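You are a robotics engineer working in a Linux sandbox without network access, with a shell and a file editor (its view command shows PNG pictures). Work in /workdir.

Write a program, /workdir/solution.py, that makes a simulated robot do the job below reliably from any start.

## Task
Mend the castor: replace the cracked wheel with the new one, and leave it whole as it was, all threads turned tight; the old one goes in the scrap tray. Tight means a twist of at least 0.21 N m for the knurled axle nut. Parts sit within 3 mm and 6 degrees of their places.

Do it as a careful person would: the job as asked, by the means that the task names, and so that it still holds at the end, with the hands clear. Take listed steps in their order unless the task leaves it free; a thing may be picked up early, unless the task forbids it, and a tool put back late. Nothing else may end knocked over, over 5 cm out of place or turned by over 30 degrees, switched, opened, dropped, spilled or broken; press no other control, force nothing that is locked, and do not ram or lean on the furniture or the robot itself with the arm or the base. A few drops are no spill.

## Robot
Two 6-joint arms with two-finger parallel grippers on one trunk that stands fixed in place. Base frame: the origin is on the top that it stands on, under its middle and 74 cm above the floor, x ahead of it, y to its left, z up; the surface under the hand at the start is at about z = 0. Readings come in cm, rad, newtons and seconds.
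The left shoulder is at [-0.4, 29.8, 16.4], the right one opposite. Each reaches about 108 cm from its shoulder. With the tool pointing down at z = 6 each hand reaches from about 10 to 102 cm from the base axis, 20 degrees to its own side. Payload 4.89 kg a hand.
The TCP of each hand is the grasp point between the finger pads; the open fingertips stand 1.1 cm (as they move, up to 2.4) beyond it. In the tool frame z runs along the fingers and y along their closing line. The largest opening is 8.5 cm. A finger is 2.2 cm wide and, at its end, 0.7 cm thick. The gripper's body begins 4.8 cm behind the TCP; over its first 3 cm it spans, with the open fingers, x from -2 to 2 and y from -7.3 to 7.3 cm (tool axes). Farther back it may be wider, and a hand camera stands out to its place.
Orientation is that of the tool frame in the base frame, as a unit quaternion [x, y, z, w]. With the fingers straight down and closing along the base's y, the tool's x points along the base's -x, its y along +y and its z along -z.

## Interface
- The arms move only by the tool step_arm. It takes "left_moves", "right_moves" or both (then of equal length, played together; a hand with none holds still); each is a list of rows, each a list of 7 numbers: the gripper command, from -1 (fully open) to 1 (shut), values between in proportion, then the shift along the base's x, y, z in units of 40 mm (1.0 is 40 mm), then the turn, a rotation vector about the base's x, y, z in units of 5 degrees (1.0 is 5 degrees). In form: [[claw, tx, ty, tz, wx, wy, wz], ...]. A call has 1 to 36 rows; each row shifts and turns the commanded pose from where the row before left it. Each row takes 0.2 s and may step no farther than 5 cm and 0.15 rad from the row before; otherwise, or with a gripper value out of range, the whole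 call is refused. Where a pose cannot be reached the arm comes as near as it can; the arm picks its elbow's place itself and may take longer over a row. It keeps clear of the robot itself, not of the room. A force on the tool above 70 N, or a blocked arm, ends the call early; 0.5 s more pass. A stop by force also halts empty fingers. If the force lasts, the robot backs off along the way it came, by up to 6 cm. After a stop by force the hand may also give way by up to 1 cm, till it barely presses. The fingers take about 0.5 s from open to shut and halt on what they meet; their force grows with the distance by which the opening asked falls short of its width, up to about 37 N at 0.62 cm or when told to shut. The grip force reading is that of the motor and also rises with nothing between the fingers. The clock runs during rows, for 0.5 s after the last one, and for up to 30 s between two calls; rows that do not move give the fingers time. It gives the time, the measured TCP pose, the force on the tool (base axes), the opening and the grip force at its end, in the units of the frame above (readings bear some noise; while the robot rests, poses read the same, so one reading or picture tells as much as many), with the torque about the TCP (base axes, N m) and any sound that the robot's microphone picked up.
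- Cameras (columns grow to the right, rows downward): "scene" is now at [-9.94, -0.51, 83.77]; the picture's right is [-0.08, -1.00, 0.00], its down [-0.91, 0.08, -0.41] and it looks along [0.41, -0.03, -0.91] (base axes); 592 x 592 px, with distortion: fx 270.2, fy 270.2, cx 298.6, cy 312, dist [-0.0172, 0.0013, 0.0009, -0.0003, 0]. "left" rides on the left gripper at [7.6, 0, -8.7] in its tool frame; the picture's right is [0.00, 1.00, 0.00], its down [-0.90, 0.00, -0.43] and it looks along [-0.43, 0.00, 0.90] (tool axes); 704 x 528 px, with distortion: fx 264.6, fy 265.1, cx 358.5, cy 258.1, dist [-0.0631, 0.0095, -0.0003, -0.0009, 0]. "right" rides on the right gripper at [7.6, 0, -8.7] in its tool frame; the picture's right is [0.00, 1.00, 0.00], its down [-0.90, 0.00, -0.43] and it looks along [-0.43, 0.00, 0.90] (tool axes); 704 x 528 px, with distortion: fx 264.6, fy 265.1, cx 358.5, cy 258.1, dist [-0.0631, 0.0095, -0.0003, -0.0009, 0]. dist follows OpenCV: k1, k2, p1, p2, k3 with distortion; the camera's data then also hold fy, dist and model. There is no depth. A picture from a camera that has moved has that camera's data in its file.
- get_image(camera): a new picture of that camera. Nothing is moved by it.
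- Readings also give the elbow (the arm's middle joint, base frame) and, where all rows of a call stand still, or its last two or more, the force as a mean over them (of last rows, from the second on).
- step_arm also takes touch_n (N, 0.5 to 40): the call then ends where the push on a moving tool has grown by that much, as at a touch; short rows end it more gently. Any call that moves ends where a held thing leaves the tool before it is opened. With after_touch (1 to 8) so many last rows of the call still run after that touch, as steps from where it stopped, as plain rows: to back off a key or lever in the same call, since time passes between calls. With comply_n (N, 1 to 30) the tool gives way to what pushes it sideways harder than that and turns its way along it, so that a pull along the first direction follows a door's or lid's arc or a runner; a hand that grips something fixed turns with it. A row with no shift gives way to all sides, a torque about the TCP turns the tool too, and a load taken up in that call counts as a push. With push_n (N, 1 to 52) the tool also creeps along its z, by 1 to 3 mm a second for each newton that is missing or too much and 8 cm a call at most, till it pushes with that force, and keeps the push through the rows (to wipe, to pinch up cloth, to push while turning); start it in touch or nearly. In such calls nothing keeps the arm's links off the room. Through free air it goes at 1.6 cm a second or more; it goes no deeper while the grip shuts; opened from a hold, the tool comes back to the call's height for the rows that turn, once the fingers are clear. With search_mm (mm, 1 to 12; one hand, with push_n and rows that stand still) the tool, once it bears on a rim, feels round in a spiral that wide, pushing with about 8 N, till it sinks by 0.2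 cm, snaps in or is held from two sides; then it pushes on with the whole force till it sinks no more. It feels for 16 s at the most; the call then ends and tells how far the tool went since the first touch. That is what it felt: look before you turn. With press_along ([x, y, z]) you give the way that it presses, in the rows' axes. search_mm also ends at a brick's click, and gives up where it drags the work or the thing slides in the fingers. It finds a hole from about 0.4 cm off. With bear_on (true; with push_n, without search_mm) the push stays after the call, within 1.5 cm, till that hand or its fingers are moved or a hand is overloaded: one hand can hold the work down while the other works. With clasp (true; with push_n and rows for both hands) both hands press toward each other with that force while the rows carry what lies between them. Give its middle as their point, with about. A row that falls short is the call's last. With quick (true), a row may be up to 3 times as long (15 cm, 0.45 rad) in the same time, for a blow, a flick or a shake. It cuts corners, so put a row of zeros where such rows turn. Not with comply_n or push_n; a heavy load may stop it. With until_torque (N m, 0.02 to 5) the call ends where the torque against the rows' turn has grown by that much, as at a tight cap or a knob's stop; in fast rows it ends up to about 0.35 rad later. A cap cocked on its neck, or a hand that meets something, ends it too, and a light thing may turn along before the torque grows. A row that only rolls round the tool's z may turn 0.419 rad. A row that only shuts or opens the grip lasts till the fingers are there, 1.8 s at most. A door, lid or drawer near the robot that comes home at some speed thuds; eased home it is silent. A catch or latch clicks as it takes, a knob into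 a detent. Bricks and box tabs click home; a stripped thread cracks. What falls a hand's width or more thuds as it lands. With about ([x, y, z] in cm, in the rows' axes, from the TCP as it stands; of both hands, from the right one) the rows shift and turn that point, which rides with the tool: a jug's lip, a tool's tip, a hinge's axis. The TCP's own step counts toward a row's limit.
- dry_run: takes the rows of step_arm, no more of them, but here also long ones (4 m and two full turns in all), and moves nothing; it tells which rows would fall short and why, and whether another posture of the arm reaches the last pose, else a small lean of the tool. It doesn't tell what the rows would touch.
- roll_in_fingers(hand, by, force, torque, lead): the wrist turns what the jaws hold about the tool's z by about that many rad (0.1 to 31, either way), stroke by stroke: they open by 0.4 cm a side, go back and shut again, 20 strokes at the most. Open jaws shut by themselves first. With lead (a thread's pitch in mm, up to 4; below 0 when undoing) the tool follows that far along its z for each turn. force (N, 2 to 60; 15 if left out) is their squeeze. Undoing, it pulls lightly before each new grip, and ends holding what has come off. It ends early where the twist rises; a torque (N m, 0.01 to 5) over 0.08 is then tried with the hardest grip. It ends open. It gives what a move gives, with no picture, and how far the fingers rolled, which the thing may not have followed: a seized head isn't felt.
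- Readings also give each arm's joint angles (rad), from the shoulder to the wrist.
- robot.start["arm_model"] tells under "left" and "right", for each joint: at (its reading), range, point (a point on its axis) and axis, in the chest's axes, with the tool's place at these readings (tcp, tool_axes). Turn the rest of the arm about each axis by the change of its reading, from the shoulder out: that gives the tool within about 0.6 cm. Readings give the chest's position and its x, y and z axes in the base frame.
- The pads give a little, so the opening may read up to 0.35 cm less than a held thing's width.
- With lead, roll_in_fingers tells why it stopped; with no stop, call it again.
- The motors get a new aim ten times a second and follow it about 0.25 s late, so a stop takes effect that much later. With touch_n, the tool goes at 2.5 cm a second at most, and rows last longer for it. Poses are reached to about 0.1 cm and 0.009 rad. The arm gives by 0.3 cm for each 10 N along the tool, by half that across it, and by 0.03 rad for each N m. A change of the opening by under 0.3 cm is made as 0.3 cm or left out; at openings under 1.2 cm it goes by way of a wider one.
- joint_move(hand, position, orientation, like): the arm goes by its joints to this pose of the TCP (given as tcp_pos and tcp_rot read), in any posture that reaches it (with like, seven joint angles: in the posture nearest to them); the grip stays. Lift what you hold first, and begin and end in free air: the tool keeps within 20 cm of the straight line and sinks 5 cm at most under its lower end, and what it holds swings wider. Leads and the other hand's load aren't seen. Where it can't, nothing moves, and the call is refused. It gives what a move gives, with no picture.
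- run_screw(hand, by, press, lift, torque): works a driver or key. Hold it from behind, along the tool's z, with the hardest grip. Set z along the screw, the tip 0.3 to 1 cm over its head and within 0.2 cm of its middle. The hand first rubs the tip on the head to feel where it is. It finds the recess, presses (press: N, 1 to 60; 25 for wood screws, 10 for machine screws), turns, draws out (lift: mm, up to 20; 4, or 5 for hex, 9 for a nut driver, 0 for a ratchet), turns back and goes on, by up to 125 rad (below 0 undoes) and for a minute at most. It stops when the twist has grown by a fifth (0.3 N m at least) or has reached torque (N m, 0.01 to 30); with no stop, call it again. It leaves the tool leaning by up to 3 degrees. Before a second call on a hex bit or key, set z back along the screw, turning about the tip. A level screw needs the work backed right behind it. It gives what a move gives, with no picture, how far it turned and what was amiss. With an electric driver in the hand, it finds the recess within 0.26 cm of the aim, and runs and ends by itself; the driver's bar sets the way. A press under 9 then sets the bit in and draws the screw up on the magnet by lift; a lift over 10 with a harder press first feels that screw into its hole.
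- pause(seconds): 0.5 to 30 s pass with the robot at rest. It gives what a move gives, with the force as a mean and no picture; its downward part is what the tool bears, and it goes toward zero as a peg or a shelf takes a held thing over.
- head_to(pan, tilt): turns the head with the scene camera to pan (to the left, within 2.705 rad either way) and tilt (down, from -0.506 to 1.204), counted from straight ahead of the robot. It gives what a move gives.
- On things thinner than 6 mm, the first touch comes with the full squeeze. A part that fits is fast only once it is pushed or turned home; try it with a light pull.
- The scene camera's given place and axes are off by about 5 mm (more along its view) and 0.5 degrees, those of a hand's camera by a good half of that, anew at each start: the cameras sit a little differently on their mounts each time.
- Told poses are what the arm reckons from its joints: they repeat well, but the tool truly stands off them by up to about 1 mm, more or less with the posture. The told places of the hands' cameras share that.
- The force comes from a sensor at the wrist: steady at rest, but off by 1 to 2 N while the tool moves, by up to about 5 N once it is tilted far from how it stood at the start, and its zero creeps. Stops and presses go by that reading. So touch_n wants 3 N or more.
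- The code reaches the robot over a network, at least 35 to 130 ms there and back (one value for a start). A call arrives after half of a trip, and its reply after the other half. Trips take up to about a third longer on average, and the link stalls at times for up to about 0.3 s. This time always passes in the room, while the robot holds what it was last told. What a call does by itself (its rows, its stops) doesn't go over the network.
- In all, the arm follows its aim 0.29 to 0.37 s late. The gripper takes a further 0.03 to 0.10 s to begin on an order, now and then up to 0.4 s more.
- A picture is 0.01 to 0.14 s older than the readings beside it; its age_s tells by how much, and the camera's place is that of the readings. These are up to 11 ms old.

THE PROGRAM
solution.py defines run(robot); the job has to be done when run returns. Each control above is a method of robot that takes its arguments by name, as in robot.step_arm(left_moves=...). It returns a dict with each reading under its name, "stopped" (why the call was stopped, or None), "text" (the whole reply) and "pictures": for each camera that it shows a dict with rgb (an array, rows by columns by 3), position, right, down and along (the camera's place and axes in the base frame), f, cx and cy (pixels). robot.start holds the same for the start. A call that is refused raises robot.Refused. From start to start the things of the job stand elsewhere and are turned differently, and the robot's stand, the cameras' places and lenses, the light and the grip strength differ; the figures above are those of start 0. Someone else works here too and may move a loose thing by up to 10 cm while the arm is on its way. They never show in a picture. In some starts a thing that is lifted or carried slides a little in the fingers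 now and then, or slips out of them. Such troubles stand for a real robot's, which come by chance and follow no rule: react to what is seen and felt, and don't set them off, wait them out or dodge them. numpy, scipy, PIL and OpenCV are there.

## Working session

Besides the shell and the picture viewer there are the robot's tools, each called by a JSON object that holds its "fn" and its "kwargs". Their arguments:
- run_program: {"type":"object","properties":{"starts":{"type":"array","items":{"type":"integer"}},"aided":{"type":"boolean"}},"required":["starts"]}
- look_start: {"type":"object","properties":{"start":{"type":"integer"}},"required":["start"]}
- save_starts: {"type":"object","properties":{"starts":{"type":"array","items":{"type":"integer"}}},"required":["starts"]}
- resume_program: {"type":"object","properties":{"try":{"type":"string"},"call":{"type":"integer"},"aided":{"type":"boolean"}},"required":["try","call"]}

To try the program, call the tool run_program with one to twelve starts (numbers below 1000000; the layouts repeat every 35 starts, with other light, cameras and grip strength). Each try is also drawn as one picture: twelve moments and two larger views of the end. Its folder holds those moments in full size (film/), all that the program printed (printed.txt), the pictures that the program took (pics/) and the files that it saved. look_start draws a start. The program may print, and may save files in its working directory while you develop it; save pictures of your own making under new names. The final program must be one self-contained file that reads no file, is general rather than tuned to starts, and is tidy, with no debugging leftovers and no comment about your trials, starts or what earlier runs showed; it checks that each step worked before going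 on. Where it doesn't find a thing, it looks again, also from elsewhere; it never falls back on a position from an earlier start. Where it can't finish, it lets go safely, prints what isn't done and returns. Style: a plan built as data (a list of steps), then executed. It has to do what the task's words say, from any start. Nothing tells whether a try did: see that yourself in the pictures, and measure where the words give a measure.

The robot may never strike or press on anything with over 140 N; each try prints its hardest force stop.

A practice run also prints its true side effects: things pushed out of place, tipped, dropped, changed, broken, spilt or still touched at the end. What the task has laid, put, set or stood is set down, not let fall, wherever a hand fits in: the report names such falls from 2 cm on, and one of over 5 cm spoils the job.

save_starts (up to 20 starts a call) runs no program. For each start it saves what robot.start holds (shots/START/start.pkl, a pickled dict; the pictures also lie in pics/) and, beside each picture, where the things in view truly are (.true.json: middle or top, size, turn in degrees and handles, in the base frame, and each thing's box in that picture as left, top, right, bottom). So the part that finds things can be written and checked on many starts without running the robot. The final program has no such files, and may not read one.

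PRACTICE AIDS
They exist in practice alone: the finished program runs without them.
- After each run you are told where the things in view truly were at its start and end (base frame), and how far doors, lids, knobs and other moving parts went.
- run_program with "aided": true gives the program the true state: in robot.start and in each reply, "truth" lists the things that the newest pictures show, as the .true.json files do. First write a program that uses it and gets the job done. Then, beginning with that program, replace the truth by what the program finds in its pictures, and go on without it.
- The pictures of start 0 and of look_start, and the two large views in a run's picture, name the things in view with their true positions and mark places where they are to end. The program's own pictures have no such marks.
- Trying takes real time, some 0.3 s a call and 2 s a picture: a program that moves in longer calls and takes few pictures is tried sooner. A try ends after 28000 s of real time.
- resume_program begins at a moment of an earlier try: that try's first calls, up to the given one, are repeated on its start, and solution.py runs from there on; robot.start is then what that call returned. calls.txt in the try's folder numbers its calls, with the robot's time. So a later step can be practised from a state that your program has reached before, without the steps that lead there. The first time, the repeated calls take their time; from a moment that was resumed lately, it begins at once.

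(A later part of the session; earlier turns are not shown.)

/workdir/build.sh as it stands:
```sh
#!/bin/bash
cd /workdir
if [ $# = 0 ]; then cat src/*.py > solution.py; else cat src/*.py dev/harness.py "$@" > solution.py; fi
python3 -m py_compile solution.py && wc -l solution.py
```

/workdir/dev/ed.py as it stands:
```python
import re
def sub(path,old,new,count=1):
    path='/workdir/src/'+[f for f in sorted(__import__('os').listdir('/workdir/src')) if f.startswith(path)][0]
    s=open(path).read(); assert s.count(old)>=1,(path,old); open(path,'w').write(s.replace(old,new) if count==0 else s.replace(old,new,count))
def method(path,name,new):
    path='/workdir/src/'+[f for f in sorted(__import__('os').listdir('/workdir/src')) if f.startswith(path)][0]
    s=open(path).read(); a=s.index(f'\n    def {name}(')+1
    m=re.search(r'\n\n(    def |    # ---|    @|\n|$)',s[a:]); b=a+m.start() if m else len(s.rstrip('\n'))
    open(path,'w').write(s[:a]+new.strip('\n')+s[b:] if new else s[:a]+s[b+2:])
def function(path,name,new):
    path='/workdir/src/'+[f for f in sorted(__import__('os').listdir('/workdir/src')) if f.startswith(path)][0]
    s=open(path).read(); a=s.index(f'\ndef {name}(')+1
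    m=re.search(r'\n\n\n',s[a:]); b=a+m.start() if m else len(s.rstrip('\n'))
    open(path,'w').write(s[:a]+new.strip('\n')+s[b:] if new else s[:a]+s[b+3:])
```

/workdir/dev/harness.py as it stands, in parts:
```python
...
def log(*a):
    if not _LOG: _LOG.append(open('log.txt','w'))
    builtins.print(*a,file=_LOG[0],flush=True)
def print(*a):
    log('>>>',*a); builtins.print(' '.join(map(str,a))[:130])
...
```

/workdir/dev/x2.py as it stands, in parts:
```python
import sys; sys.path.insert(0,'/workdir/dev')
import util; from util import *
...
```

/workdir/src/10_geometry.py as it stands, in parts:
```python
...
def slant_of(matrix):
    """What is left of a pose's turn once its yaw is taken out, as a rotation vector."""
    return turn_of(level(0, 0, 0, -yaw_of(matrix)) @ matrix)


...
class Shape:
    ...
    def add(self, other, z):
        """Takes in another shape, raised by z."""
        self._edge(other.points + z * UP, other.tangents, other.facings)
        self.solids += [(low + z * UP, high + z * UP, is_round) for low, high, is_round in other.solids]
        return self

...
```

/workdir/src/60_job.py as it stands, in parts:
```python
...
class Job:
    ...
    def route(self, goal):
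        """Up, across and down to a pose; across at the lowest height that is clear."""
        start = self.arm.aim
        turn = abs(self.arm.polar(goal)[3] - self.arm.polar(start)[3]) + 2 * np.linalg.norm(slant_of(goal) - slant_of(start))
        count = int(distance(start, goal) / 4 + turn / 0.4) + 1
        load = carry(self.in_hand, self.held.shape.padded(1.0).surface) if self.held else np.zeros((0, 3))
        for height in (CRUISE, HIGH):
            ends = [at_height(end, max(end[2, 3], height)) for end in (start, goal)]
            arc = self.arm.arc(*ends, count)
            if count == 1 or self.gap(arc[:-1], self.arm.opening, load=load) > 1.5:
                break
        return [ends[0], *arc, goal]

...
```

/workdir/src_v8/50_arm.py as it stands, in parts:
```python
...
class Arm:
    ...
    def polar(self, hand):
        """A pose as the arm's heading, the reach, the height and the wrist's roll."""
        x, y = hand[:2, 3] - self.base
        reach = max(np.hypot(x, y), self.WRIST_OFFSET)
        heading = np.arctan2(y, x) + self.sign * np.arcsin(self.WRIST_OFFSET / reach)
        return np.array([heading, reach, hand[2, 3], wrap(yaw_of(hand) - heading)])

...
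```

{"fn": "run_program", "kwargs": {"starts": [114,125,126,127,128,129,130,131,132,133,134,135], "aided": true}}

```text
start 114: the program ran to its end; ended at 839 s after 554 calls; force stops 0; side effects: none; picture: runs/040_start114/film.png
truly, at the start (base frame, cm): new wheel middle [48.1, -19.2, 1.4], turned -50.0 degrees; brake block middle [29.1, -14.7, 6.0], turned -45.0 degrees; outer wheel middle [28.3, -15.6, 7.7], turned -45.0 degrees; thread guard middle [28.3, -15.6, 8.8], turned -45.0 degrees; fork plate middle [31.0, -12.8, 10.2], turned -45.0 degrees; thick washer middle [28.3, -15.6, 10.4], turned -45.0 degrees; knurled axle nut middle [28.3, -15.6, 11.4], turned -45.0 degrees; cracked wheel middle [28.3, -15.6, 4.3], turned -45.0 degrees; scrap tray top [8.1, 13.1, 0.4], turned -45.0 degrees; leaflet middle [50.7, 7.7, 13.3], turned -44.0 degrees
truly, at the end (base frame, cm): new wheel middle [28.3, -15.5, 4.3], turned -49.0 degrees; brake block middle [29.1, -14.7, 6.0], turned -45.0 degrees; outer wheel middle [28.3, -15.5, 7.7], turned -45.0 degrees; thread guard middle [28.3, -15.6, 8.8], turned -45.0 degrees; fork plate middle [31.0, -12.9, 10.2], turned -45.0 degrees; thick washer middle [28.3, -15.6, 10.4], turned 45.0 degrees; knurled axle nut middle [28.3, -15.6, 11.4], turned -173.0 degrees; cracked wheel middle [7.9, 13.2, 1.8], turned 45.0 degrees; scrap tray top [8.1, 13.1, 0.4], turned -45.0 degrees; leaflet middle [50.7, 7.7, 13.3], turned -44.0 degrees
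The castor is mended.

start 125: the program ran to its end; ended at 953 s after 638 calls; force stops 0; side effects: none; picture: runs/040_start125/film.png
truly, at the start (base frame, cm): new wheel middle [32.2, -24.1, 1.4], turned -72.0 degrees; outer wheel middle [24.7, -12.0, 7.7], turned -45.0 degrees; thread guard middle [24.7, -12.0, 8.8], turned -45.0 degrees; fork plate middle [27.5, -9.3, 10.2], turned -45.0 degrees; thick washer middle [24.7, -12.0, 10.4], turned -45.0 degrees; knurled axle nut middle [24.7, -12.0, 11.4], turned -45.0 degrees; cracked wheel middle [24.7, -12.0, 4.3], turned -45.0 degrees; scrap tray top [4.6, 16.6, 0.4], turned -45.0 degrees; leaflet middle [54.4, 0.9, 13.3], turned -39.0 degrees
truly, at the end (base frame, cm): new wheel middle [24.8, -12.1, 4.3], turned -71.0 degrees; outer wheel middle [24.7, -12.0, 7.7], turned -46.0 degrees; thread guard middle [24.8, -12.1, 8.8], turned -45.0 degrees; fork plate middle [27.5, -9.3, 10.2], turned -45.0 degrees; thick washer middle [24.7, -12.1, 10.4], turned 43.0 degrees; knurled axle nut middle [24.7, -12.0, 11.4], turned -176.0 degrees; cracked wheel middle [4.8, 16.8, 1.8], turned -45.0 degrees; scrap tray top [4.6, 16.6, 0.4], turned -45.0 degrees; leaflet middle [54.4, 0.9, 13.3], turned -39.0 degrees
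Trouble in the step 'fit the washer': the jaws didn't shut on the washer
inspect washer table [ 28.5 -39.3   0.2] 0 true ([28.4, -39.3, 0.3], 0)
inspect washer table [ 37.2 -27.8   0.2] 0 true ([37.1, -27.8, 0.3], 0)
The castor is mended.

start 126: the program ran to its end; ended at 969 s after 645 calls; force stops 0; side effects: none; picture: runs/040_start126/film.png
truly, at the start (base frame, cm): new wheel middle [54.9, -40.5, 1.4], turned -36.0 degrees; brake block middle [29.1, -14.7, 6.0], turned -45.0 degrees; outer wheel middle [28.3, -15.6, 7.7], turned -45.0 degrees; thread guard middle [28.3, -15.6, 8.8], turned -45.0 degrees; fork plate middle [31.0, -12.8, 10.2], turned -45.0 degrees; thick washer middle [28.3, -15.6, 10.4], turned -45.0 degrees; knurled axle nut middle [28.3, -15.6, 11.4], turned -45.0 degrees; cracked wheel middle [28.3, -15.6, 4.3], turned -45.0 degrees; scrap tray top [8.1, 13.1, 0.4], turned -45.0 degrees; leaflet middle [58.9, -2.1, 13.3], turned -44.0 degrees
truly, at the end (base frame, cm): new wheel middle [28.3, -15.6, 4.3], turned -57.0 degrees; outer wheel middle [28.3, -15.6, 7.7], turned -45.0 degrees; thread guard middle [28.3, -15.6, 8.8], turned -91.0 degrees; fork plate middle [31.0, -12.9, 10.2], turned -45.0 degrees; knurled axle nut middle [28.3, -15.6, 11.4], turned -132.0 degrees; cracked wheel middle [8.3, 13.3, 1.8], turned -45.0 degrees; scrap tray top [8.1, 13.1, 0.4], turned -45.0 degrees; leaflet middle [58.9, -2.1, 13.3], turned -44.0 degrees
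Trouble in the step 'take off the nut': stopped in row 15 (right hand): the held thing left the tool; the commanded pose is now th
inspect nut table [ 34.3 -25.1   0.7] 0 true ([34.3, -25.1, 0.8], 0)
Trouble in the step 'fit the new wheel': stopped in row 7 (right hand): the held thing left the tool; the commanded pose is now th
inspect new wheel astray [ 55.  -40.5   1.4] 0 true ([55.0, -40.5, 1.4], 0)
Trouble in the step 'fit the washer': stopped in row 4 (right hand): the held thing left the tool; the commanded pose is now the m
inspect washer table [ 48.9 -24.1   0.2] 0 true ([47.3, -24.4, 1.4], 125)
Trouble in the step 'screw on the nut': stopped in row 4 (right hand): the held thing left the tool; the commanded pose is now the
inspect nut table [ 34.7 -24.6   0.8] 0 true ([34.7, -24.6, 0.8], 0)
The castor is mended.

start 127: the program ran to its end; ended at 836 s after 553 calls; force stops 0; side effects: none; picture: runs/040_start127/film.png
truly, at the start (base frame, cm): new wheel middle [36.1, -27.8, 1.4], turned -99.0 degrees; brake block middle [29.1, -14.7, 6.0], turned -45.0 degrees; outer wheel middle [28.3, -15.6, 7.7], turned -45.0 degrees; thread guard middle [28.3, -15.6, 8.8], turned -45.0 degrees; fork plate middle [31.0, -12.8, 10.2], turned -45.0 degrees; thick washer middle [28.3, -15.6, 10.4], turned -45.0 degrees; knurled axle nut middle [28.3, -15.6, 11.4], turned -45.0 degrees; cracked wheel middle [28.3, -15.6, 4.3], turned -45.0 degrees; scrap tray top [8.1, 13.1, 0.4], turned -45.0 degrees; leaflet middle [54.6, 2.3, 13.3], turned -46.0 degrees
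truly, at the end (base frame, cm): new wheel middle [28.3, -15.6, 4.3], turned -99.0 degrees; outer wheel middle [28.3, -15.6, 7.7], turned -45.0 degrees; thread guard middle [28.3, -15.6, 8.8], turned -45.0 degrees; fork plate middle [31.0, -12.8, 10.2], turned -45.0 degrees; knurled axle nut middle [28.3, -15.6, 11.4], turned -174.0 degrees; cracked wheel middle [8.1, 13.0, 1.8], turned 45.0 degrees; scrap tray top [8.1, 13.1, 0.4], turned -45.0 degrees; leaflet middle [54.6, 2.3, 13.3], turned -46.0 degrees
The castor is mended.

start 128: the program ran to its end; ended at 921 s after 603 calls; force stops 0; side effects: none; picture: runs/040_start128/film.png
truly, at the start (base frame, cm): new wheel middle [54.7, -29.3, 1.4], turned -121.0 degrees; brake block middle [29.1, -14.7, 6.0], turned -45.0 degrees; outer wheel middle [28.3, -15.6, 7.7], turned -45.0 degrees; thread guard middle [28.3, -15.6, 8.8], turned -45.0 degrees; fork plate middle [31.0, -12.8, 10.2], turned -45.0 degrees; knurled axle nut middle [28.3, -15.6, 11.4], turned -45.0 degrees; cracked wheel middle [28.3, -15.6, 4.3], turned -45.0 degrees; scrap tray top [8.1, 13.1, 0.4], turned -45.0 degrees; leaflet middle [57.3, -0.6, 13.3], turned -43.0 degrees
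truly, at the end (base frame, cm): new wheel middle [28.3, -15.5, 4.3], turned -153.0 degrees; brake block middle [29.1, -14.7, 6.0], turned -45.0 degrees; outer wheel middle [28.3, -15.5, 7.7], turned -45.0 degrees; thread guard middle [28.3, -15.6, 8.8], turned -52.0 degrees; fork plate middle [31.0, -12.8, 10.2], turned -45.0 degrees; knurled axle nut middle [28.3, -15.6, 11.4], turned -173.0 degrees; cracked wheel middle [8.3, 13.3, 1.8], turned -75.0 degrees; scrap tray top [8.1, 13.1, 0.4], turned -45.0 degrees; leaflet middle [57.3, -0.6, 13.3], turned -43.0 degrees
Trouble in the step 'fit the new wheel': the new wheel has moved
Trouble in the step 'fit the fork plate': stopped in row 4 (right hand): the held thing left the tool; the commanded pose is now t
inspect fork plate table [ 43.5 -42.4   0.7] 0 true ([43.6, -42.5, 0.8], 0)
The castor is mended.

start 129: the program ran to its end; ended at 921 s after 578 calls; force stops 0; side effects: none; picture: runs/040_start129/film.png
truly, at the start (base frame, cm): new wheel middle [44.4, -34.6, 1.4], turned 19.0 degrees; brake block middle [29.1, -14.7, 6.0], turned -45.0 degrees; outer wheel middle [28.3, -15.6, 7.7], turned -45.0 degrees; thread guard middle [28.3, -15.6, 8.8], turned -45.0 degrees; fork plate middle [31.0, -12.8, 10.2], turned -45.0 degrees; thick washer middle [28.3, -15.6, 10.4], turned -45.0 degrees; knurled axle nut middle [28.3, -15.6, 11.4], turned -45.0 degrees; cracked wheel middle [28.3, -15.6, 4.3], turned -45.0 degrees; scrap tray top [8.1, 13.1, 0.4], turned -45.0 degrees; leaflet middle [52.8, 3.5, 13.3], turned -49.0 degrees
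truly, at the end (base frame, cm): new wheel middle [28.3, -15.6, 4.3], turned 19.0 degrees; brake block middle [29.1, -14.7, 6.0], turned -45.0 degrees; outer wheel middle [28.3, -15.6, 7.7], turned -34.0 degrees; thread guard middle [28.3, -15.5, 8.8], turned -45.0 degrees; fork plate middle [31.0, -12.9, 10.2], turned -45.0 degrees; knurled axle nut middle [28.3, -15.6, 11.4], turned -173.0 degrees; cracked wheel middle [8.3, 13.2, 1.8], turned -45.0 degrees; scrap tray top [8.1, 13.1, 0.4], turned -45.0 degrees; leaflet middle [52.8, 3.5, 13.3], turned -49.0 degrees
Trouble in the step 'fit the fork plate': the fork plate isn't where it was
inspect fork plate table [ 59.8 -46.6   0.7] 0 true ([59.7, -46.6, 0.8], 0)
The castor is mended.

start 130: the program ran to its end; ended at 862 s after 572 calls; force stops 0; side effects: none; picture: runs/040_start130/film.png
truly, at the start (base frame, cm): new wheel middle [18.5, -2.6, 1.4], turned 51.0 degrees; brake block middle [27.7, 13.3, 6.0], turned -135.0 degrees; outer wheel middle [26.9, 14.1, 7.7], turned -135.0 degrees; thread guard middle [26.9, 14.1, 8.8], turned -135.0 degrees; fork plate middle [29.6, 11.4, 10.2], turned -135.0 degrees; thick washer middle [26.9, 14.1, 10.4], turned -135.0 degrees; knurled axle nut middle [26.9, 14.1, 11.4], turned -135.0 degrees; cracked wheel middle [26.9, 14.1, 4.3], turned -135.0 degrees; scrap tray top [55.5, 34.3, 0.4], turned -135.0 degrees; leaflet middle [54.4, 0.1, 13.3], turned -134.0 degrees; scrap tray middle [55.5, 34.3, 2.0], turned -135.0 degrees
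truly, at the end (base frame, cm): new wheel middle [26.9, 14.2, 4.3], turned 29.0 degrees; outer wheel middle [26.9, 14.1, 7.7], turned -135.0 degrees; thread guard middle [26.9, 14.1, 8.8], turned -137.0 degrees; fork plate middle [29.6, 11.4, 10.2], turned -136.0 degrees; knurled axle nut middle [26.9, 14.1, 11.4], turned 75.0 degrees; cracked wheel middle [55.7, 34.1, 1.8], turned -135.0 degrees; leaflet middle [54.4, 0.1, 13.3], turned -134.0 degrees
Trouble in the step 'fit the new wheel': the new wheel has moved
The castor is mended.

start 131: the program ran to its end; ended at 875 s after 593 calls; force stops 0; side effects: none; picture: runs/040_start131/film.png
truly, at the start (base frame, cm): new wheel middle [10.8, -8.2, 1.4], turned -118.0 degrees; brake block middle [27.7, 13.3, 6.0], turned -135.0 degrees; outer wheel middle [26.9, 14.1, 7.7], turned -135.0 degrees; thread guard middle [26.9, 14.1, 8.8], turned -135.0 degrees; fork plate middle [29.6, 11.4, 10.2], turned -135.0 degrees; thick washer middle [26.9, 14.1, 10.4], turned -135.0 degrees; knurled axle nut middle [26.9, 14.1, 11.4], turned -135.0 degrees; cracked wheel middle [26.9, 14.1, 4.3], turned -135.0 degrees; scrap tray top [55.5, 34.3, 0.4], turned -135.0 degrees; leaflet middle [52.1, -1.1, 13.3], turned -130.0 degrees; scrap tray middle [55.5, 34.3, 2.0], turned -135.0 degrees
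truly, at the end (base frame, cm): new wheel middle [26.9, 14.2, 4.3], turned 62.0 degrees; brake block middle [27.7, 13.3, 6.0], turned -135.0 degrees; outer wheel middle [26.9, 14.1, 7.7], turned -135.0 degrees; thread guard middle [26.9, 14.2, 8.8], turned -127.0 degrees; fork plate middle [29.6, 11.4, 10.2], turned -135.0 degrees; knurled axle nut middle [26.9, 14.1, 11.4], turned -118.0 degrees; cracked wheel middle [55.7, 34.1, 1.8], turned -135.0 degrees; scrap tray top [55.5, 34.3, 0.4], turned -135.0 degrees; leaflet middle [52.1, -1.1, 13.3], turned -130.0 degrees
Trouble in the step 'screw on the nut': stopped in row 16 (left hand): the held thing left the tool; the commanded pose is now the
inspect nut table [33.9 21.2  0.8] 0 true ([33.9, 21.2, 0.8], 0)
The castor is mended.

start 132: the program ran to its end; ended at 889 s after 593 calls; force stops 0; side effects: none; picture: runs/040_start132/film.png
truly, at the start (base frame, cm): new wheel middle [52.6, -27.9, 1.4], turned 146.0 degrees; brake block middle [29.1, -14.7, 6.0], turned -45.0 degrees; outer wheel middle [28.3, -15.6, 7.7], turned -45.0 degrees; thread guard middle [28.3, -15.6, 8.8], turned -45.0 degrees; fork plate middle [31.0, -12.8, 10.2], turned -45.0 degrees; knurled axle nut middle [28.3, -15.6, 11.4], turned -45.0 degrees; cracked wheel middle [28.3, -15.6, 4.3], turned -45.0 degrees; scrap tray top [8.1, 13.1, 0.4], turned -45.0 degrees; leaflet middle [51.5, 7.7, 13.3], turned -45.0 degrees
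truly, at the end (base frame, cm): new wheel middle [28.3, -15.5, 4.3], turned 146.0 degrees; brake block middle [29.1, -14.7, 6.0], turned -45.0 degrees; outer wheel middle [28.3, -15.6, 7.7], turned -45.0 degrees; thread guard middle [28.3, -15.5, 8.8], turned -45.0 degrees; fork plate middle [31.0, -12.8, 10.2], turned -45.0 degrees; knurled axle nut middle [28.3, -15.6, 11.4], turned -173.0 degrees; cracked wheel middle [8.3, 13.2, 1.8], turned -79.0 degrees; scrap tray top [8.1, 13.1, 0.4], turned -45.0 degrees; leaflet middle [51.5, 7.7, 13.3], turned -45.0 degrees
Trouble in the step 'take off the washer': stopped in row 3 (right hand): the held thing left the tool; the commanded pose is now 
inspect washer table [21.8  2.8  0.2] 0 true ([21.8, 2.8, 0.3], 180)
Trouble in the step 'fit the brake block': stopped in row 8 (right hand): the held thing left the tool; the commanded pose is now 
inspect brake block table [ 52.3 -17.3   1. ] 0 true ([52.4, -17.4, 1.0], 0)
The castor is mended.

start 133: the program ran to its end; ended at 855 s after 567 calls; force stops 0; side effects: none; picture: runs/040_start133/film.png
truly, at the start (base frame, cm): new wheel middle [34.4, -37.6, 1.4], turned 38.0 degrees; brake block middle [29.1, -14.7, 6.0], turned -45.0 degrees; outer wheel middle [28.3, -15.6, 7.7], turned -45.0 degrees; thread guard middle [28.3, -15.6, 8.8], turned -45.0 degrees; fork plate middle [31.0, -12.8, 10.2], turned -45.0 degrees; thick washer middle [28.3, -15.6, 10.4], turned -45.0 degrees; knurled axle nut middle [28.3, -15.6, 11.4], turned -45.0 degrees; cracked wheel middle [28.3, -15.6, 4.3], turned -45.0 degrees; scrap tray top [8.1, 13.1, 0.4], turned -45.0 degrees; leaflet middle [53.6, -1.4, 13.3], turned -54.0 degrees
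truly, at the end (base frame, cm): new wheel middle [28.3, -15.6, 4.3], turned 38.0 degrees; outer wheel middle [28.3, -15.6, 7.7], turned -45.0 degrees; thread guard middle [28.3, -15.6, 8.8], turned -45.0 degrees; fork plate middle [31.0, -12.8, 10.2], turned -45.0 degrees; thick washer middle [28.3, -15.5, 10.4], turned 45.0 degrees; knurled axle nut middle [28.3, -15.6, 11.4], turned -165.0 degrees; cracked wheel middle [8.3, 13.3, 1.8], turned -75.0 degrees; scrap tray top [8.1, 13.1, 0.4], turned -45.0 degrees; leaflet middle [53.6, -1.4, 13.3], turned -54.0 degrees
The castor is mended.

start 134: the program ran to its end; ended at 805 s after 560 calls; force stops 0; side effects: none; picture: runs/040_start134/film.png
truly, at the start (base frame, cm): new wheel middle [54.4, -29.9, 1.4], turned -155.0 degrees; brake block middle [29.1, -14.7, 6.0], turned -45.0 degrees; outer wheel middle [28.3, -15.6, 7.7], turned -45.0 degrees; thread guard middle [28.3, -15.6, 8.8], turned -45.0 degrees; fork plate middle [31.0, -12.8, 10.2], turned -45.0 degrees; thick washer middle [28.3, -15.6, 10.4], turned -45.0 degrees; knurled axle nut middle [28.3, -15.6, 11.4], turned -45.0 degrees; cracked wheel middle [28.3, -15.6, 4.3], turned -45.0 degrees; scrap tray top [8.1, 13.1, 0.4], turned -45.0 degrees; leaflet middle [49.4, 5.9, 13.3], turned -42.0 degrees
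truly, at the end (base frame, cm): new wheel middle [28.3, -15.6, 4.3], turned -155.0 degrees; outer wheel middle [28.3, -15.5, 7.7], turned -44.0 degrees; thread guard middle [28.3, -15.5, 8.8], turned -44.0 degrees; fork plate middle [31.0, -12.8, 10.2], turned -45.0 degrees; knurled axle nut middle [28.3, -15.6, 11.4], turned 171.0 degrees; cracked wheel middle [8.2, 13.3, 1.8], turned -75.0 degrees; scrap tray top [8.1, 13.1, 0.4], turned -45.0 degrees; leaflet middle [49.4, 5.9, 13.3], turned -42.0 degrees
The castor is mended.

start 135: the program ran to its end; ended at 939 s after 612 calls; force stops 0; side effects: none; picture: runs/040_start135/film.png
truly, at the start (base frame, cm): new wheel middle [17.2, -0.4, 1.4], turned 63.0 degrees; brake block middle [27.7, 13.3, 6.0], turned -135.0 degrees; outer wheel middle [26.9, 14.1, 7.7], turned -135.0 degrees; thread guard middle [26.9, 14.1, 8.8], turned -135.0 degrees; fork plate middle [29.6, 11.4, 10.2], turned -135.0 degrees; thick washer middle [26.9, 14.1, 10.4], turned -135.0 degrees; knurled axle nut middle [26.9, 14.1, 11.4], turned -135.0 degrees; cracked wheel middle [26.9, 14.1, 4.3], turned -135.0 degrees; scrap tray top [55.5, 34.3, 0.4], turned -135.0 degrees; leaflet middle [54.1, -0.5, 13.3], turned -136.0 degrees; scrap tray middle [55.5, 34.3, 2.0], turned -135.0 degrees
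truly, at the end (base frame, cm): new wheel middle [26.9, 14.2, 4.3], turned 74.0 degrees; brake block middle [27.7, 13.3, 6.0], turned -135.0 degrees; outer wheel middle [26.9, 14.2, 7.7], turned -135.0 degrees; thread guard middle [26.9, 14.2, 8.8], turned -134.0 degrees; fork plate middle [29.6, 11.4, 10.2], turned -135.0 degrees; knurled axle nut middle [26.9, 14.1, 11.4], turned 98.0 degrees; cracked wheel middle [55.7, 34.0, 1.8], turned -135.0 degrees; scrap tray top [55.5, 34.3, 0.4], turned -135.0 degrees; leaflet middle [54.1, -0.5, 13.3], turned -136.0 degrees
Trouble in the step 'fit the thread guard': the thread guard has moved
inspect thread guard table [37.2 41.9  0.5] 0 true ([37.1, 41.9, 0.5], 0)
The castor is mended.
```

```bash
cd /workdir && cat src/*.py > /tmp/s.py && python3 - <<'EOF'
import ast,re,collections
s=open('/tmp/s.py').read(); t=ast.parse(s)
names=set()
for n in ast.walk(t):
    if isinstance(n,(ast.FunctionDef,ast.ClassDef)): names.add(n.name)
    if isinstance(n,ast.Name) and isinstance(n.ctx,ast.Store): names.add(n.id)
    if isinstance(n,ast.Attribute) and isinstance(n.ctx,ast.Store): names.add(n.attr)
    if isinstance(n,ast.arg): names.add(n.arg)
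    if isinstance(n,ast.alias): names.add(n.name)
for n in sorted(names):
    if len(re.findall(r'\b'+re.escape(n)+r'\b',s))<2: print('once',n)
for i,l in enumerate(s.split('\n'),1):
    if len(l)>120: print(i,len(l),l[:80])
# unused locals/args
for f in ast.walk(t):
    if isinstance(f,ast.FunctionDef):
        loads={n.id for n in ast.walk(f) if isinstance(n,ast.Name) and isinstance(n.ctx,ast.Load)}
        st={n.id for n in ast.walk(f) if isinstance(n,ast.Name) and isinstance(n.ctx,ast.Store)}|{a.arg for a in f.args.args}
        u=st-loads-{'_','self'}
        if u: print(f.name,'unused',u)
print(len(s.split('\n')))
EOF
cat > dev/chk.py <<'EOF'
import sys,glob,re,ast,os,numpy as np
for d in sorted(glob.glob(f'/workdir/runs/{sys.argv[1]}*')):
    L=open(d+'/log.txt').read(); last={}
    for m in re.finditer(r'TRUTH (.+?) \[(.*?)\] yaw (\S+) tilt (\S+)',L): last[m[1]]=(np.array(eval(m[2])),float(m[3]),m[4])
    tw=re.findall(r'Tz (\S+)',L); n=last['knurled axle nut']; z={'new wheel':4.3,'brake block':6.0,'outer wheel':7.7,'thread guard':8.8,'fork plate':10.2,'thick washer':10.4,'knurled axle nut':11.4}
    off={'brake block':1.2,'fork plate':3.85}
    bad=[(k,last[k]) for k in z if k not in last or abs(last[k][0][2]-z[k])>0.11 or abs(np.hypot(*(last[k][0]-n[0])[:2])-off.get(k,0))>0.2 or last[k][2] not in('0','1','179','180')]
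    print(os.path.basename(d),'twist',max(map(float,tw[-12:])),'yaws',last['brake block'][1],last['fork plate'][1],bad)
EOF
python3 dev/chk.py 040
```

```text
once numpy
once run
1162 125         turn = abs(self.arm.polar(goal)[3] - self.arm.polar(start)[3]) + 2 * np.
1734
040_start114 twist 0.52 yaws -45.0 -45.0 []
040_start125 twist 0.6 yaws -45.0 -45.0 []
040_start126 twist 0.58 yaws -45.0 -45.0 []
040_start127 twist 0.51 yaws -45.0 -45.0 []
040_start128 twist 0.62 yaws -45.0 -45.0 []
040_start129 twist 0.6 yaws -45.0 -45.0 []
040_start130 twist 0.47 yaws -135.0 -135.0 [('brake block', (array([27.7, 13.3,  6.2]), -135.0, '4')), ('outer wheel', (array([26.9, 14.1,  7.9]), -135.0, '2')), ('thread guard', (array([26.9, 14.1,  9. ]), -135.0, '2')), ('thick washer', (array([26.9, 14.1, 10.6]), 180.0, '1'))]
040_start131 twist 0.62 yaws -135.0 -135.0 []
040_start132 twist 0.6 yaws -45.0 -45.0 []
040_start133 twist 0.55 yaws -45.0 -45.0 []
040_start134 twist 0.54 yaws -45.0 -45.0 []
040_start135 twist 0.62 yaws -135.0 -135.0 []
```

```bash
cd /workdir && grep -v -E "align|colours|search|FALLEN" runs/040_start130/log.txt | awk '/STEP 12/,/STEP 14/' | cut -c1-170 | tail -62; grep TRUTH runs/040_start130/log.txt | tail -12; grep -E "TRUTH brake" runs/040_*/log.txt | awk -F: '{a[$1]=$2} END{for(k in a) print k,a[k]}' | sort
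```

```text
  #315 t474 l1  [14.98, -24.03, 5.03] y-0.784 t0.006 F [-0.5, 0.3, 0.7] Tz 0.01 o 5.56  
  #316 t475 l1  [14.99, -24.02, 4.71] y-0.775 t0.004 F [-0.2, 0.2, 0.2] Tz 0.0 o 5.56  
  #317 t477 l7 {'touch_n': 4.0} [14.95, -24.03, 2.65] y-0.775 t0.004 F [-0.4, -0.2, -0.2] Tz 0.02 o 5.56  
  #318 t479 l2  [14.95, -24.03, 2.66] y-0.775 t0.004 F [-0.2, 0.2, -0.4] Tz 0.01 o 4.2  
  #319 t481 l6 {'touch_n': 12} [14.96, -24.06, 5.62] y-0.775 t0.004 F [0.2, 0.2, -0.8] Tz 0.0 o 4.2  
  #320 t482 l4  [14.95, -24.02, 17.99] y-0.775 t0.004 F [-0.7, 0.1, -0.9] Tz -0.01 o 4.2  
  #322 image left (shot 46)
     in hand [0.004 0.049 0.025] [-0.    -0.004 -0.008]
     TRUTH brake block [18.3, -27.3, 16.3] yaw -135.0 tilt 0 [15.3, 17.3]
  #323 t485 l4  [14.94, -24.03, 32.0] y-0.775 t0.004 F [-0.1, 0.5, -0.6] Tz 0.01 o 4.2  
  #324 t489 l14  [24.32, 16.67, 31.94] y-0.775 t0.003 F [-0.3, -0.1, -0.1] Tz 0.0 o 4.2  
  #325 t490 l4  [24.25, 16.63, 17.94] y-0.775 t0.006 F [-0.1, -0.2, -0.5] Tz 0.03 o 4.2  
  #327 image left (shot 47)
     in hand [0.001 0.045 0.025] [-0.    -0.004 -0.013]
     TRUTH brake block [27.6, 13.3, 16.3] yaw -135.0 tilt 0 [15.3, 17.3]
  #328 t493 l1  [24.36, 16.65, 15.68] y-0.775 t0.003 F [-0.2, 0.1, 0.1] Tz 0.01 o 4.2  
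  #329 t494 l1  [24.35, 16.6, 15.32] y-0.775 t0.006 F [-0.7, -0.3, 0.1] Tz 0.02 o 4.2  
  #330 t495 l1  [24.31, 16.61, 15.05] y-0.775 t0.006 F [-0.3, 0.2, -0.4] Tz 0.03 o 4.2  
  #331 t496 l1  [24.44, 16.67, 14.82] y-0.766 t0.004 F [-0.8, 0.2, -0.2] Tz 0.01 o 4.2  
  #332 t496 l1  [24.43, 16.67, 14.82] y-0.766 t0.004 F [-0.6, 0.0, -0.3] Tz 0.01 o 4.2  
  #333 t504 l36 {'touch_n': 6} [24.34, 16.6, 7.66] y-0.769 t0.007 F [-0.7, -0.6, 1.5] Tz -0.13 o 4.2  
  #334 t506 l4 {'touch_n': 6} [24.36, 16.63, 7.55] y-0.773 t0.007 F [0.7, -1.3, 0.9] Tz 0.01 o 4.2 the force on the tool changed by as much 
     LETGO slant [-0.004 -0.006 -0.   ] part tilt 0.01 lowest 4.98
  #335 t507 l2  [24.36, 16.63, 7.55] y-0.773 t0.007 F [0.1, -0.7, 0.3] Tz 0.03 o 5.52  
  #336 t508 l3  [24.31, 16.7, 17.96] y-0.773 t0.007 F [-0.2, -0.1, -0.8] Tz 0.02 o 5.52  
  #338 image left (shot 48)
     TRUTH brake block [27.7, 13.3, 6.2] yaw -135.0 tilt 4 [4.8, 7.6]
STATE STEP 13 fit the outer wheel after call 338
     GRIP [44.999 54.097  4.368] yaw -0.79 slant [0. 0. 0.] width 3.78 1.3 0.2s
  #340 t511 l2  [24.33, 16.67, 17.99] y-0.773 t0.002 F [-0.5, -0.2, -0.7] Tz 0.01 o 5.12  
  #341 t515 l14  [45.0, 54.19, 17.98] y-0.784 t0.004 F [-0.3, -0.2, -0.2] Tz 0.02 o 5.12  
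  #343 image left (shot 49)
  #344 t518 l3  [45.02, 54.06, 8.38] y-0.784 t0.000 F [-0.8, 0.4, 0.0] Tz 0.03 o 5.12  
  #346 image left (shot 50)
  #347 t521 l1  [45.04, 54.09, 6.04] y-0.784 t0.002 F [0.1, -0.1, 0.2] Tz 0.02 o 5.12  
  #348 t522 l1  [45.05, 54.09, 6.33] y-0.784 t0.003 F [-0.4, 0.0, -0.1] Tz 0.02 o 5.12  
  #349 t523 l1  [45.03, 54.09, 6.08] y-0.784 t0.002 F [-0.3, -0.2, 0.8] Tz 0.01 o 5.12  
  #350 t524 l1  [45.03, 54.1, 5.77] y-0.784 t0.002 F [-0.5, 0.0, 0.2] Tz 0.02 o 5.12  
  #351 t525 l1  [45.05, 54.0, 5.46] y-0.784 t0.002 F [0.0, 0.1, -0.4] Tz 0.02 o 5.12  
  #352 t526 l4 {'touch_n': 4.0} [45.06, 54.02, 4.39] y-0.784 t0.002 F [-0.8, -0.5, 0.5] Tz 0.04 o 5.12  
  #353 t528 l2  [45.07, 54.02, 4.4] y-0.784 t0.002 F [-0.5, -0.5, 0.0] Tz 0.03 o 3.79  
  #354 t530 l7 {'touch_n': 12} [45.03, 53.98, 7.4] y-0.784 t0.002 F [-0.8, -0.2, -1.8] Tz 0.01 o 3.79  
  #355 t532 l3  [45.02, 54.01, 18.02] y-0.784 t0.003 F [-0.3, 0.1, -1.4] Tz 0.01 o 3.79  
  #357 image left (shot 51)
     in hand [-0.045  0.005 -0.032] [ 0.    -0.002 -0.   ]
     TRUTH outer wheel [45.0, 54.0, 15.0] yaw -135.0 tilt 0 [13.6, 16.4]
  #358 t537 l14  [26.95, 14.11, 17.97] y-0.784 t0.003 F [-0.3, 0.7, -1.1] Tz 0.01 o 3.79  
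  #360 image left (shot 52)
     in hand [-0.045  0.003 -0.032] [ 0.    -0.002 -0.   ]
     TRUTH outer wheel [26.9, 14.1, 15.0] yaw -135.0 tilt 0 [13.6, 16.4]
  #361 t539 l1  [26.99, 14.1, 17.43] y-0.784 t0.003 F [-0.9, 0.1, -0.5] Tz 0.02 o 3.79  
  #362 t540 l1  [26.98, 14.09, 17.14] y-0.784 t0.003 F [-0.6, 0.1, -0.7] Tz 0.02 o 3.79  
  #363 t541 l1  [26.99, 14.07, 16.88] y-0.784 t0.002 F [-0.3, 0.0, 0.1] Tz 0.02 o 3.79  
  #364 t542 l1  [26.85, 14.17, 16.51] y-0.784 t0.003 F [-0.4, -0.2, -0.8] Tz 0.03 o 3.79  
  #365 t543 l1  [26.85, 14.16, 16.52] y-0.784 t0.003 F [-0.4, -0.1, -0.6] Tz 0.03 o 3.79  
  #366 t550 l33 {'touch_n': 6} [26.93, 14.09, 10.93] y-0.784 t0.003 F [-0.8, 0.1, 0.0] Tz 0.03 o 3.79 the force on the tool changed by as much 
     LETGO slant [-0.001 -0.003 -0.   ] part tilt 0.00 lowest 6.52
  #367 t551 l2  [26.93, 14.09, 10.93] y-0.784 t0.003 F [-1.1, 0.3, -0.1] Tz 0.02 o 5.12  
  #368 t552 l2  [26.86, 14.14, 18.03] y-0.784 t0.004 F [-0.2, 0.0, -0.7] Tz 0.0 o 5.12  
  #370 image left (shot 53)
     TRUTH outer wheel [26.9, 14.1, 7.9] yaw -135.0 tilt 2 [6.3, 9.5]
STATE STEP 14 fit the thread guard after call 370
     TRUTH thread guard [21.0, -16.0, 16.3] yaw -135.0 tilt 0 [15.8, 16.8]
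     TRUTH thread guard [26.9, 14.1, 16.3] yaw -135.0 tilt 0 [15.7, 16.8]
     TRUTH thread guard [26.9, 14.1, 9.0] yaw -135.0 tilt 2 [8.4, 9.6]
     TRUTH fork plate [36.7, 44.2, 16.3] yaw -135.0 tilt 0 [15.5, 17.1]
     TRUTH fork plate [29.6, 11.4, 16.3] yaw -135.0 tilt 0 [15.4, 17.1]
     TRUTH fork plate [29.6, 11.4, 10.3] yaw -135.0 tilt 1 [9.4, 11.3]
     TRUTH thick washer [42.9, 25.9, 15.7] yaw 135.0 tilt 0 [15.5, 16.0]
     TRUTH thick washer [26.9, 14.2, 15.7] yaw 180.0 tilt 0 [15.5, 16.0]
     TRUTH thick washer [26.9, 14.1, 10.6] yaw 180.0 tilt 1 [10.3, 10.8]
     TRUTH knurled axle nut [35.0, 34.0, 16.1] yaw -82.0 tilt 0 [15.3, 16.9]
     TRUTH knurled axle nut [26.9, 14.2, 16.1] yaw 81.0 tilt 0 [15.3, 17.0]
     TRUTH knurled axle nut [26.9, 14.1, 11.4] yaw 75.0 tilt 0 [10.6, 12.2]
runs/040_start114/log.txt      TRUTH brake block [29.1, -14.7, 6.0] yaw -45.0 tilt 0 [4.9, 7.0]
runs/040_start125/log.txt      TRUTH brake block [25.6, -11.2, 6.0] yaw -45.0 tilt 0 [4.9, 7.0]
runs/040_start126/log.txt      TRUTH brake block [29.1, -14.7, 6.0] yaw -45.0 tilt 0 [4.9, 7.0]
runs/040_start127/log.txt      TRUTH brake block [29.1, -14.8, 6.0] yaw -45.0 tilt 0 [4.9, 7.0]
runs/040_start128/log.txt      TRUTH brake block [29.1, -14.7, 6.0] yaw -45.0 tilt 0 [4.9, 7.0]
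runs/040_start129/log.txt      TRUTH brake block [29.1, -14.7, 6.0] yaw -45.0 tilt 0 [4.9, 7.0]
runs/040_start130/log.txt      TRUTH brake block [27.7, 13.3, 6.2] yaw -135.0 tilt 4 [4.8, 7.6]
runs/040_start131/log.txt      TRUTH brake block [27.7, 13.3, 6.0] yaw -135.0 tilt 0 [4.9, 7.0]
runs/040_start132/log.txt      TRUTH brake block [29.1, -14.8, 6.0] yaw -45.0 tilt 0 [4.9, 7.0]
runs/040_start133/log.txt      TRUTH brake block [29.1, -14.7, 6.0] yaw -45.0 tilt 0 [4.9, 7.0]
runs/040_start134/log.txt      TRUTH brake block [29.1, -14.7, 6.0] yaw -45.0 tilt 0 [4.9, 7.0]
runs/040_start135/log.txt      TRUTH brake block [27.7, 13.3, 6.0] yaw -135.0 tilt 0 [4.9, 7.0]
```

```bash
cd /workdir && cat > /tmp/e.py <<'EOF'
import sys; sys.path.insert(0,'/workdir/dev')
from ed import *
sub('60','''        turn = abs(self.arm.polar(goal)[3] - self.arm.polar(start)[3]) + 2 * np.linalg.norm(slant_of(goal) - slant_of(start))
''','''        turn = abs(self.arm.polar(goal)[3] - self.arm.polar(start)[3])
        turn += 2 * np.linalg.norm(slant_of(goal) - slant_of(start))
''')
EOF
python3 /tmp/e.py && ./build.sh dev/none.py
```

```text
1882 solution.py
```

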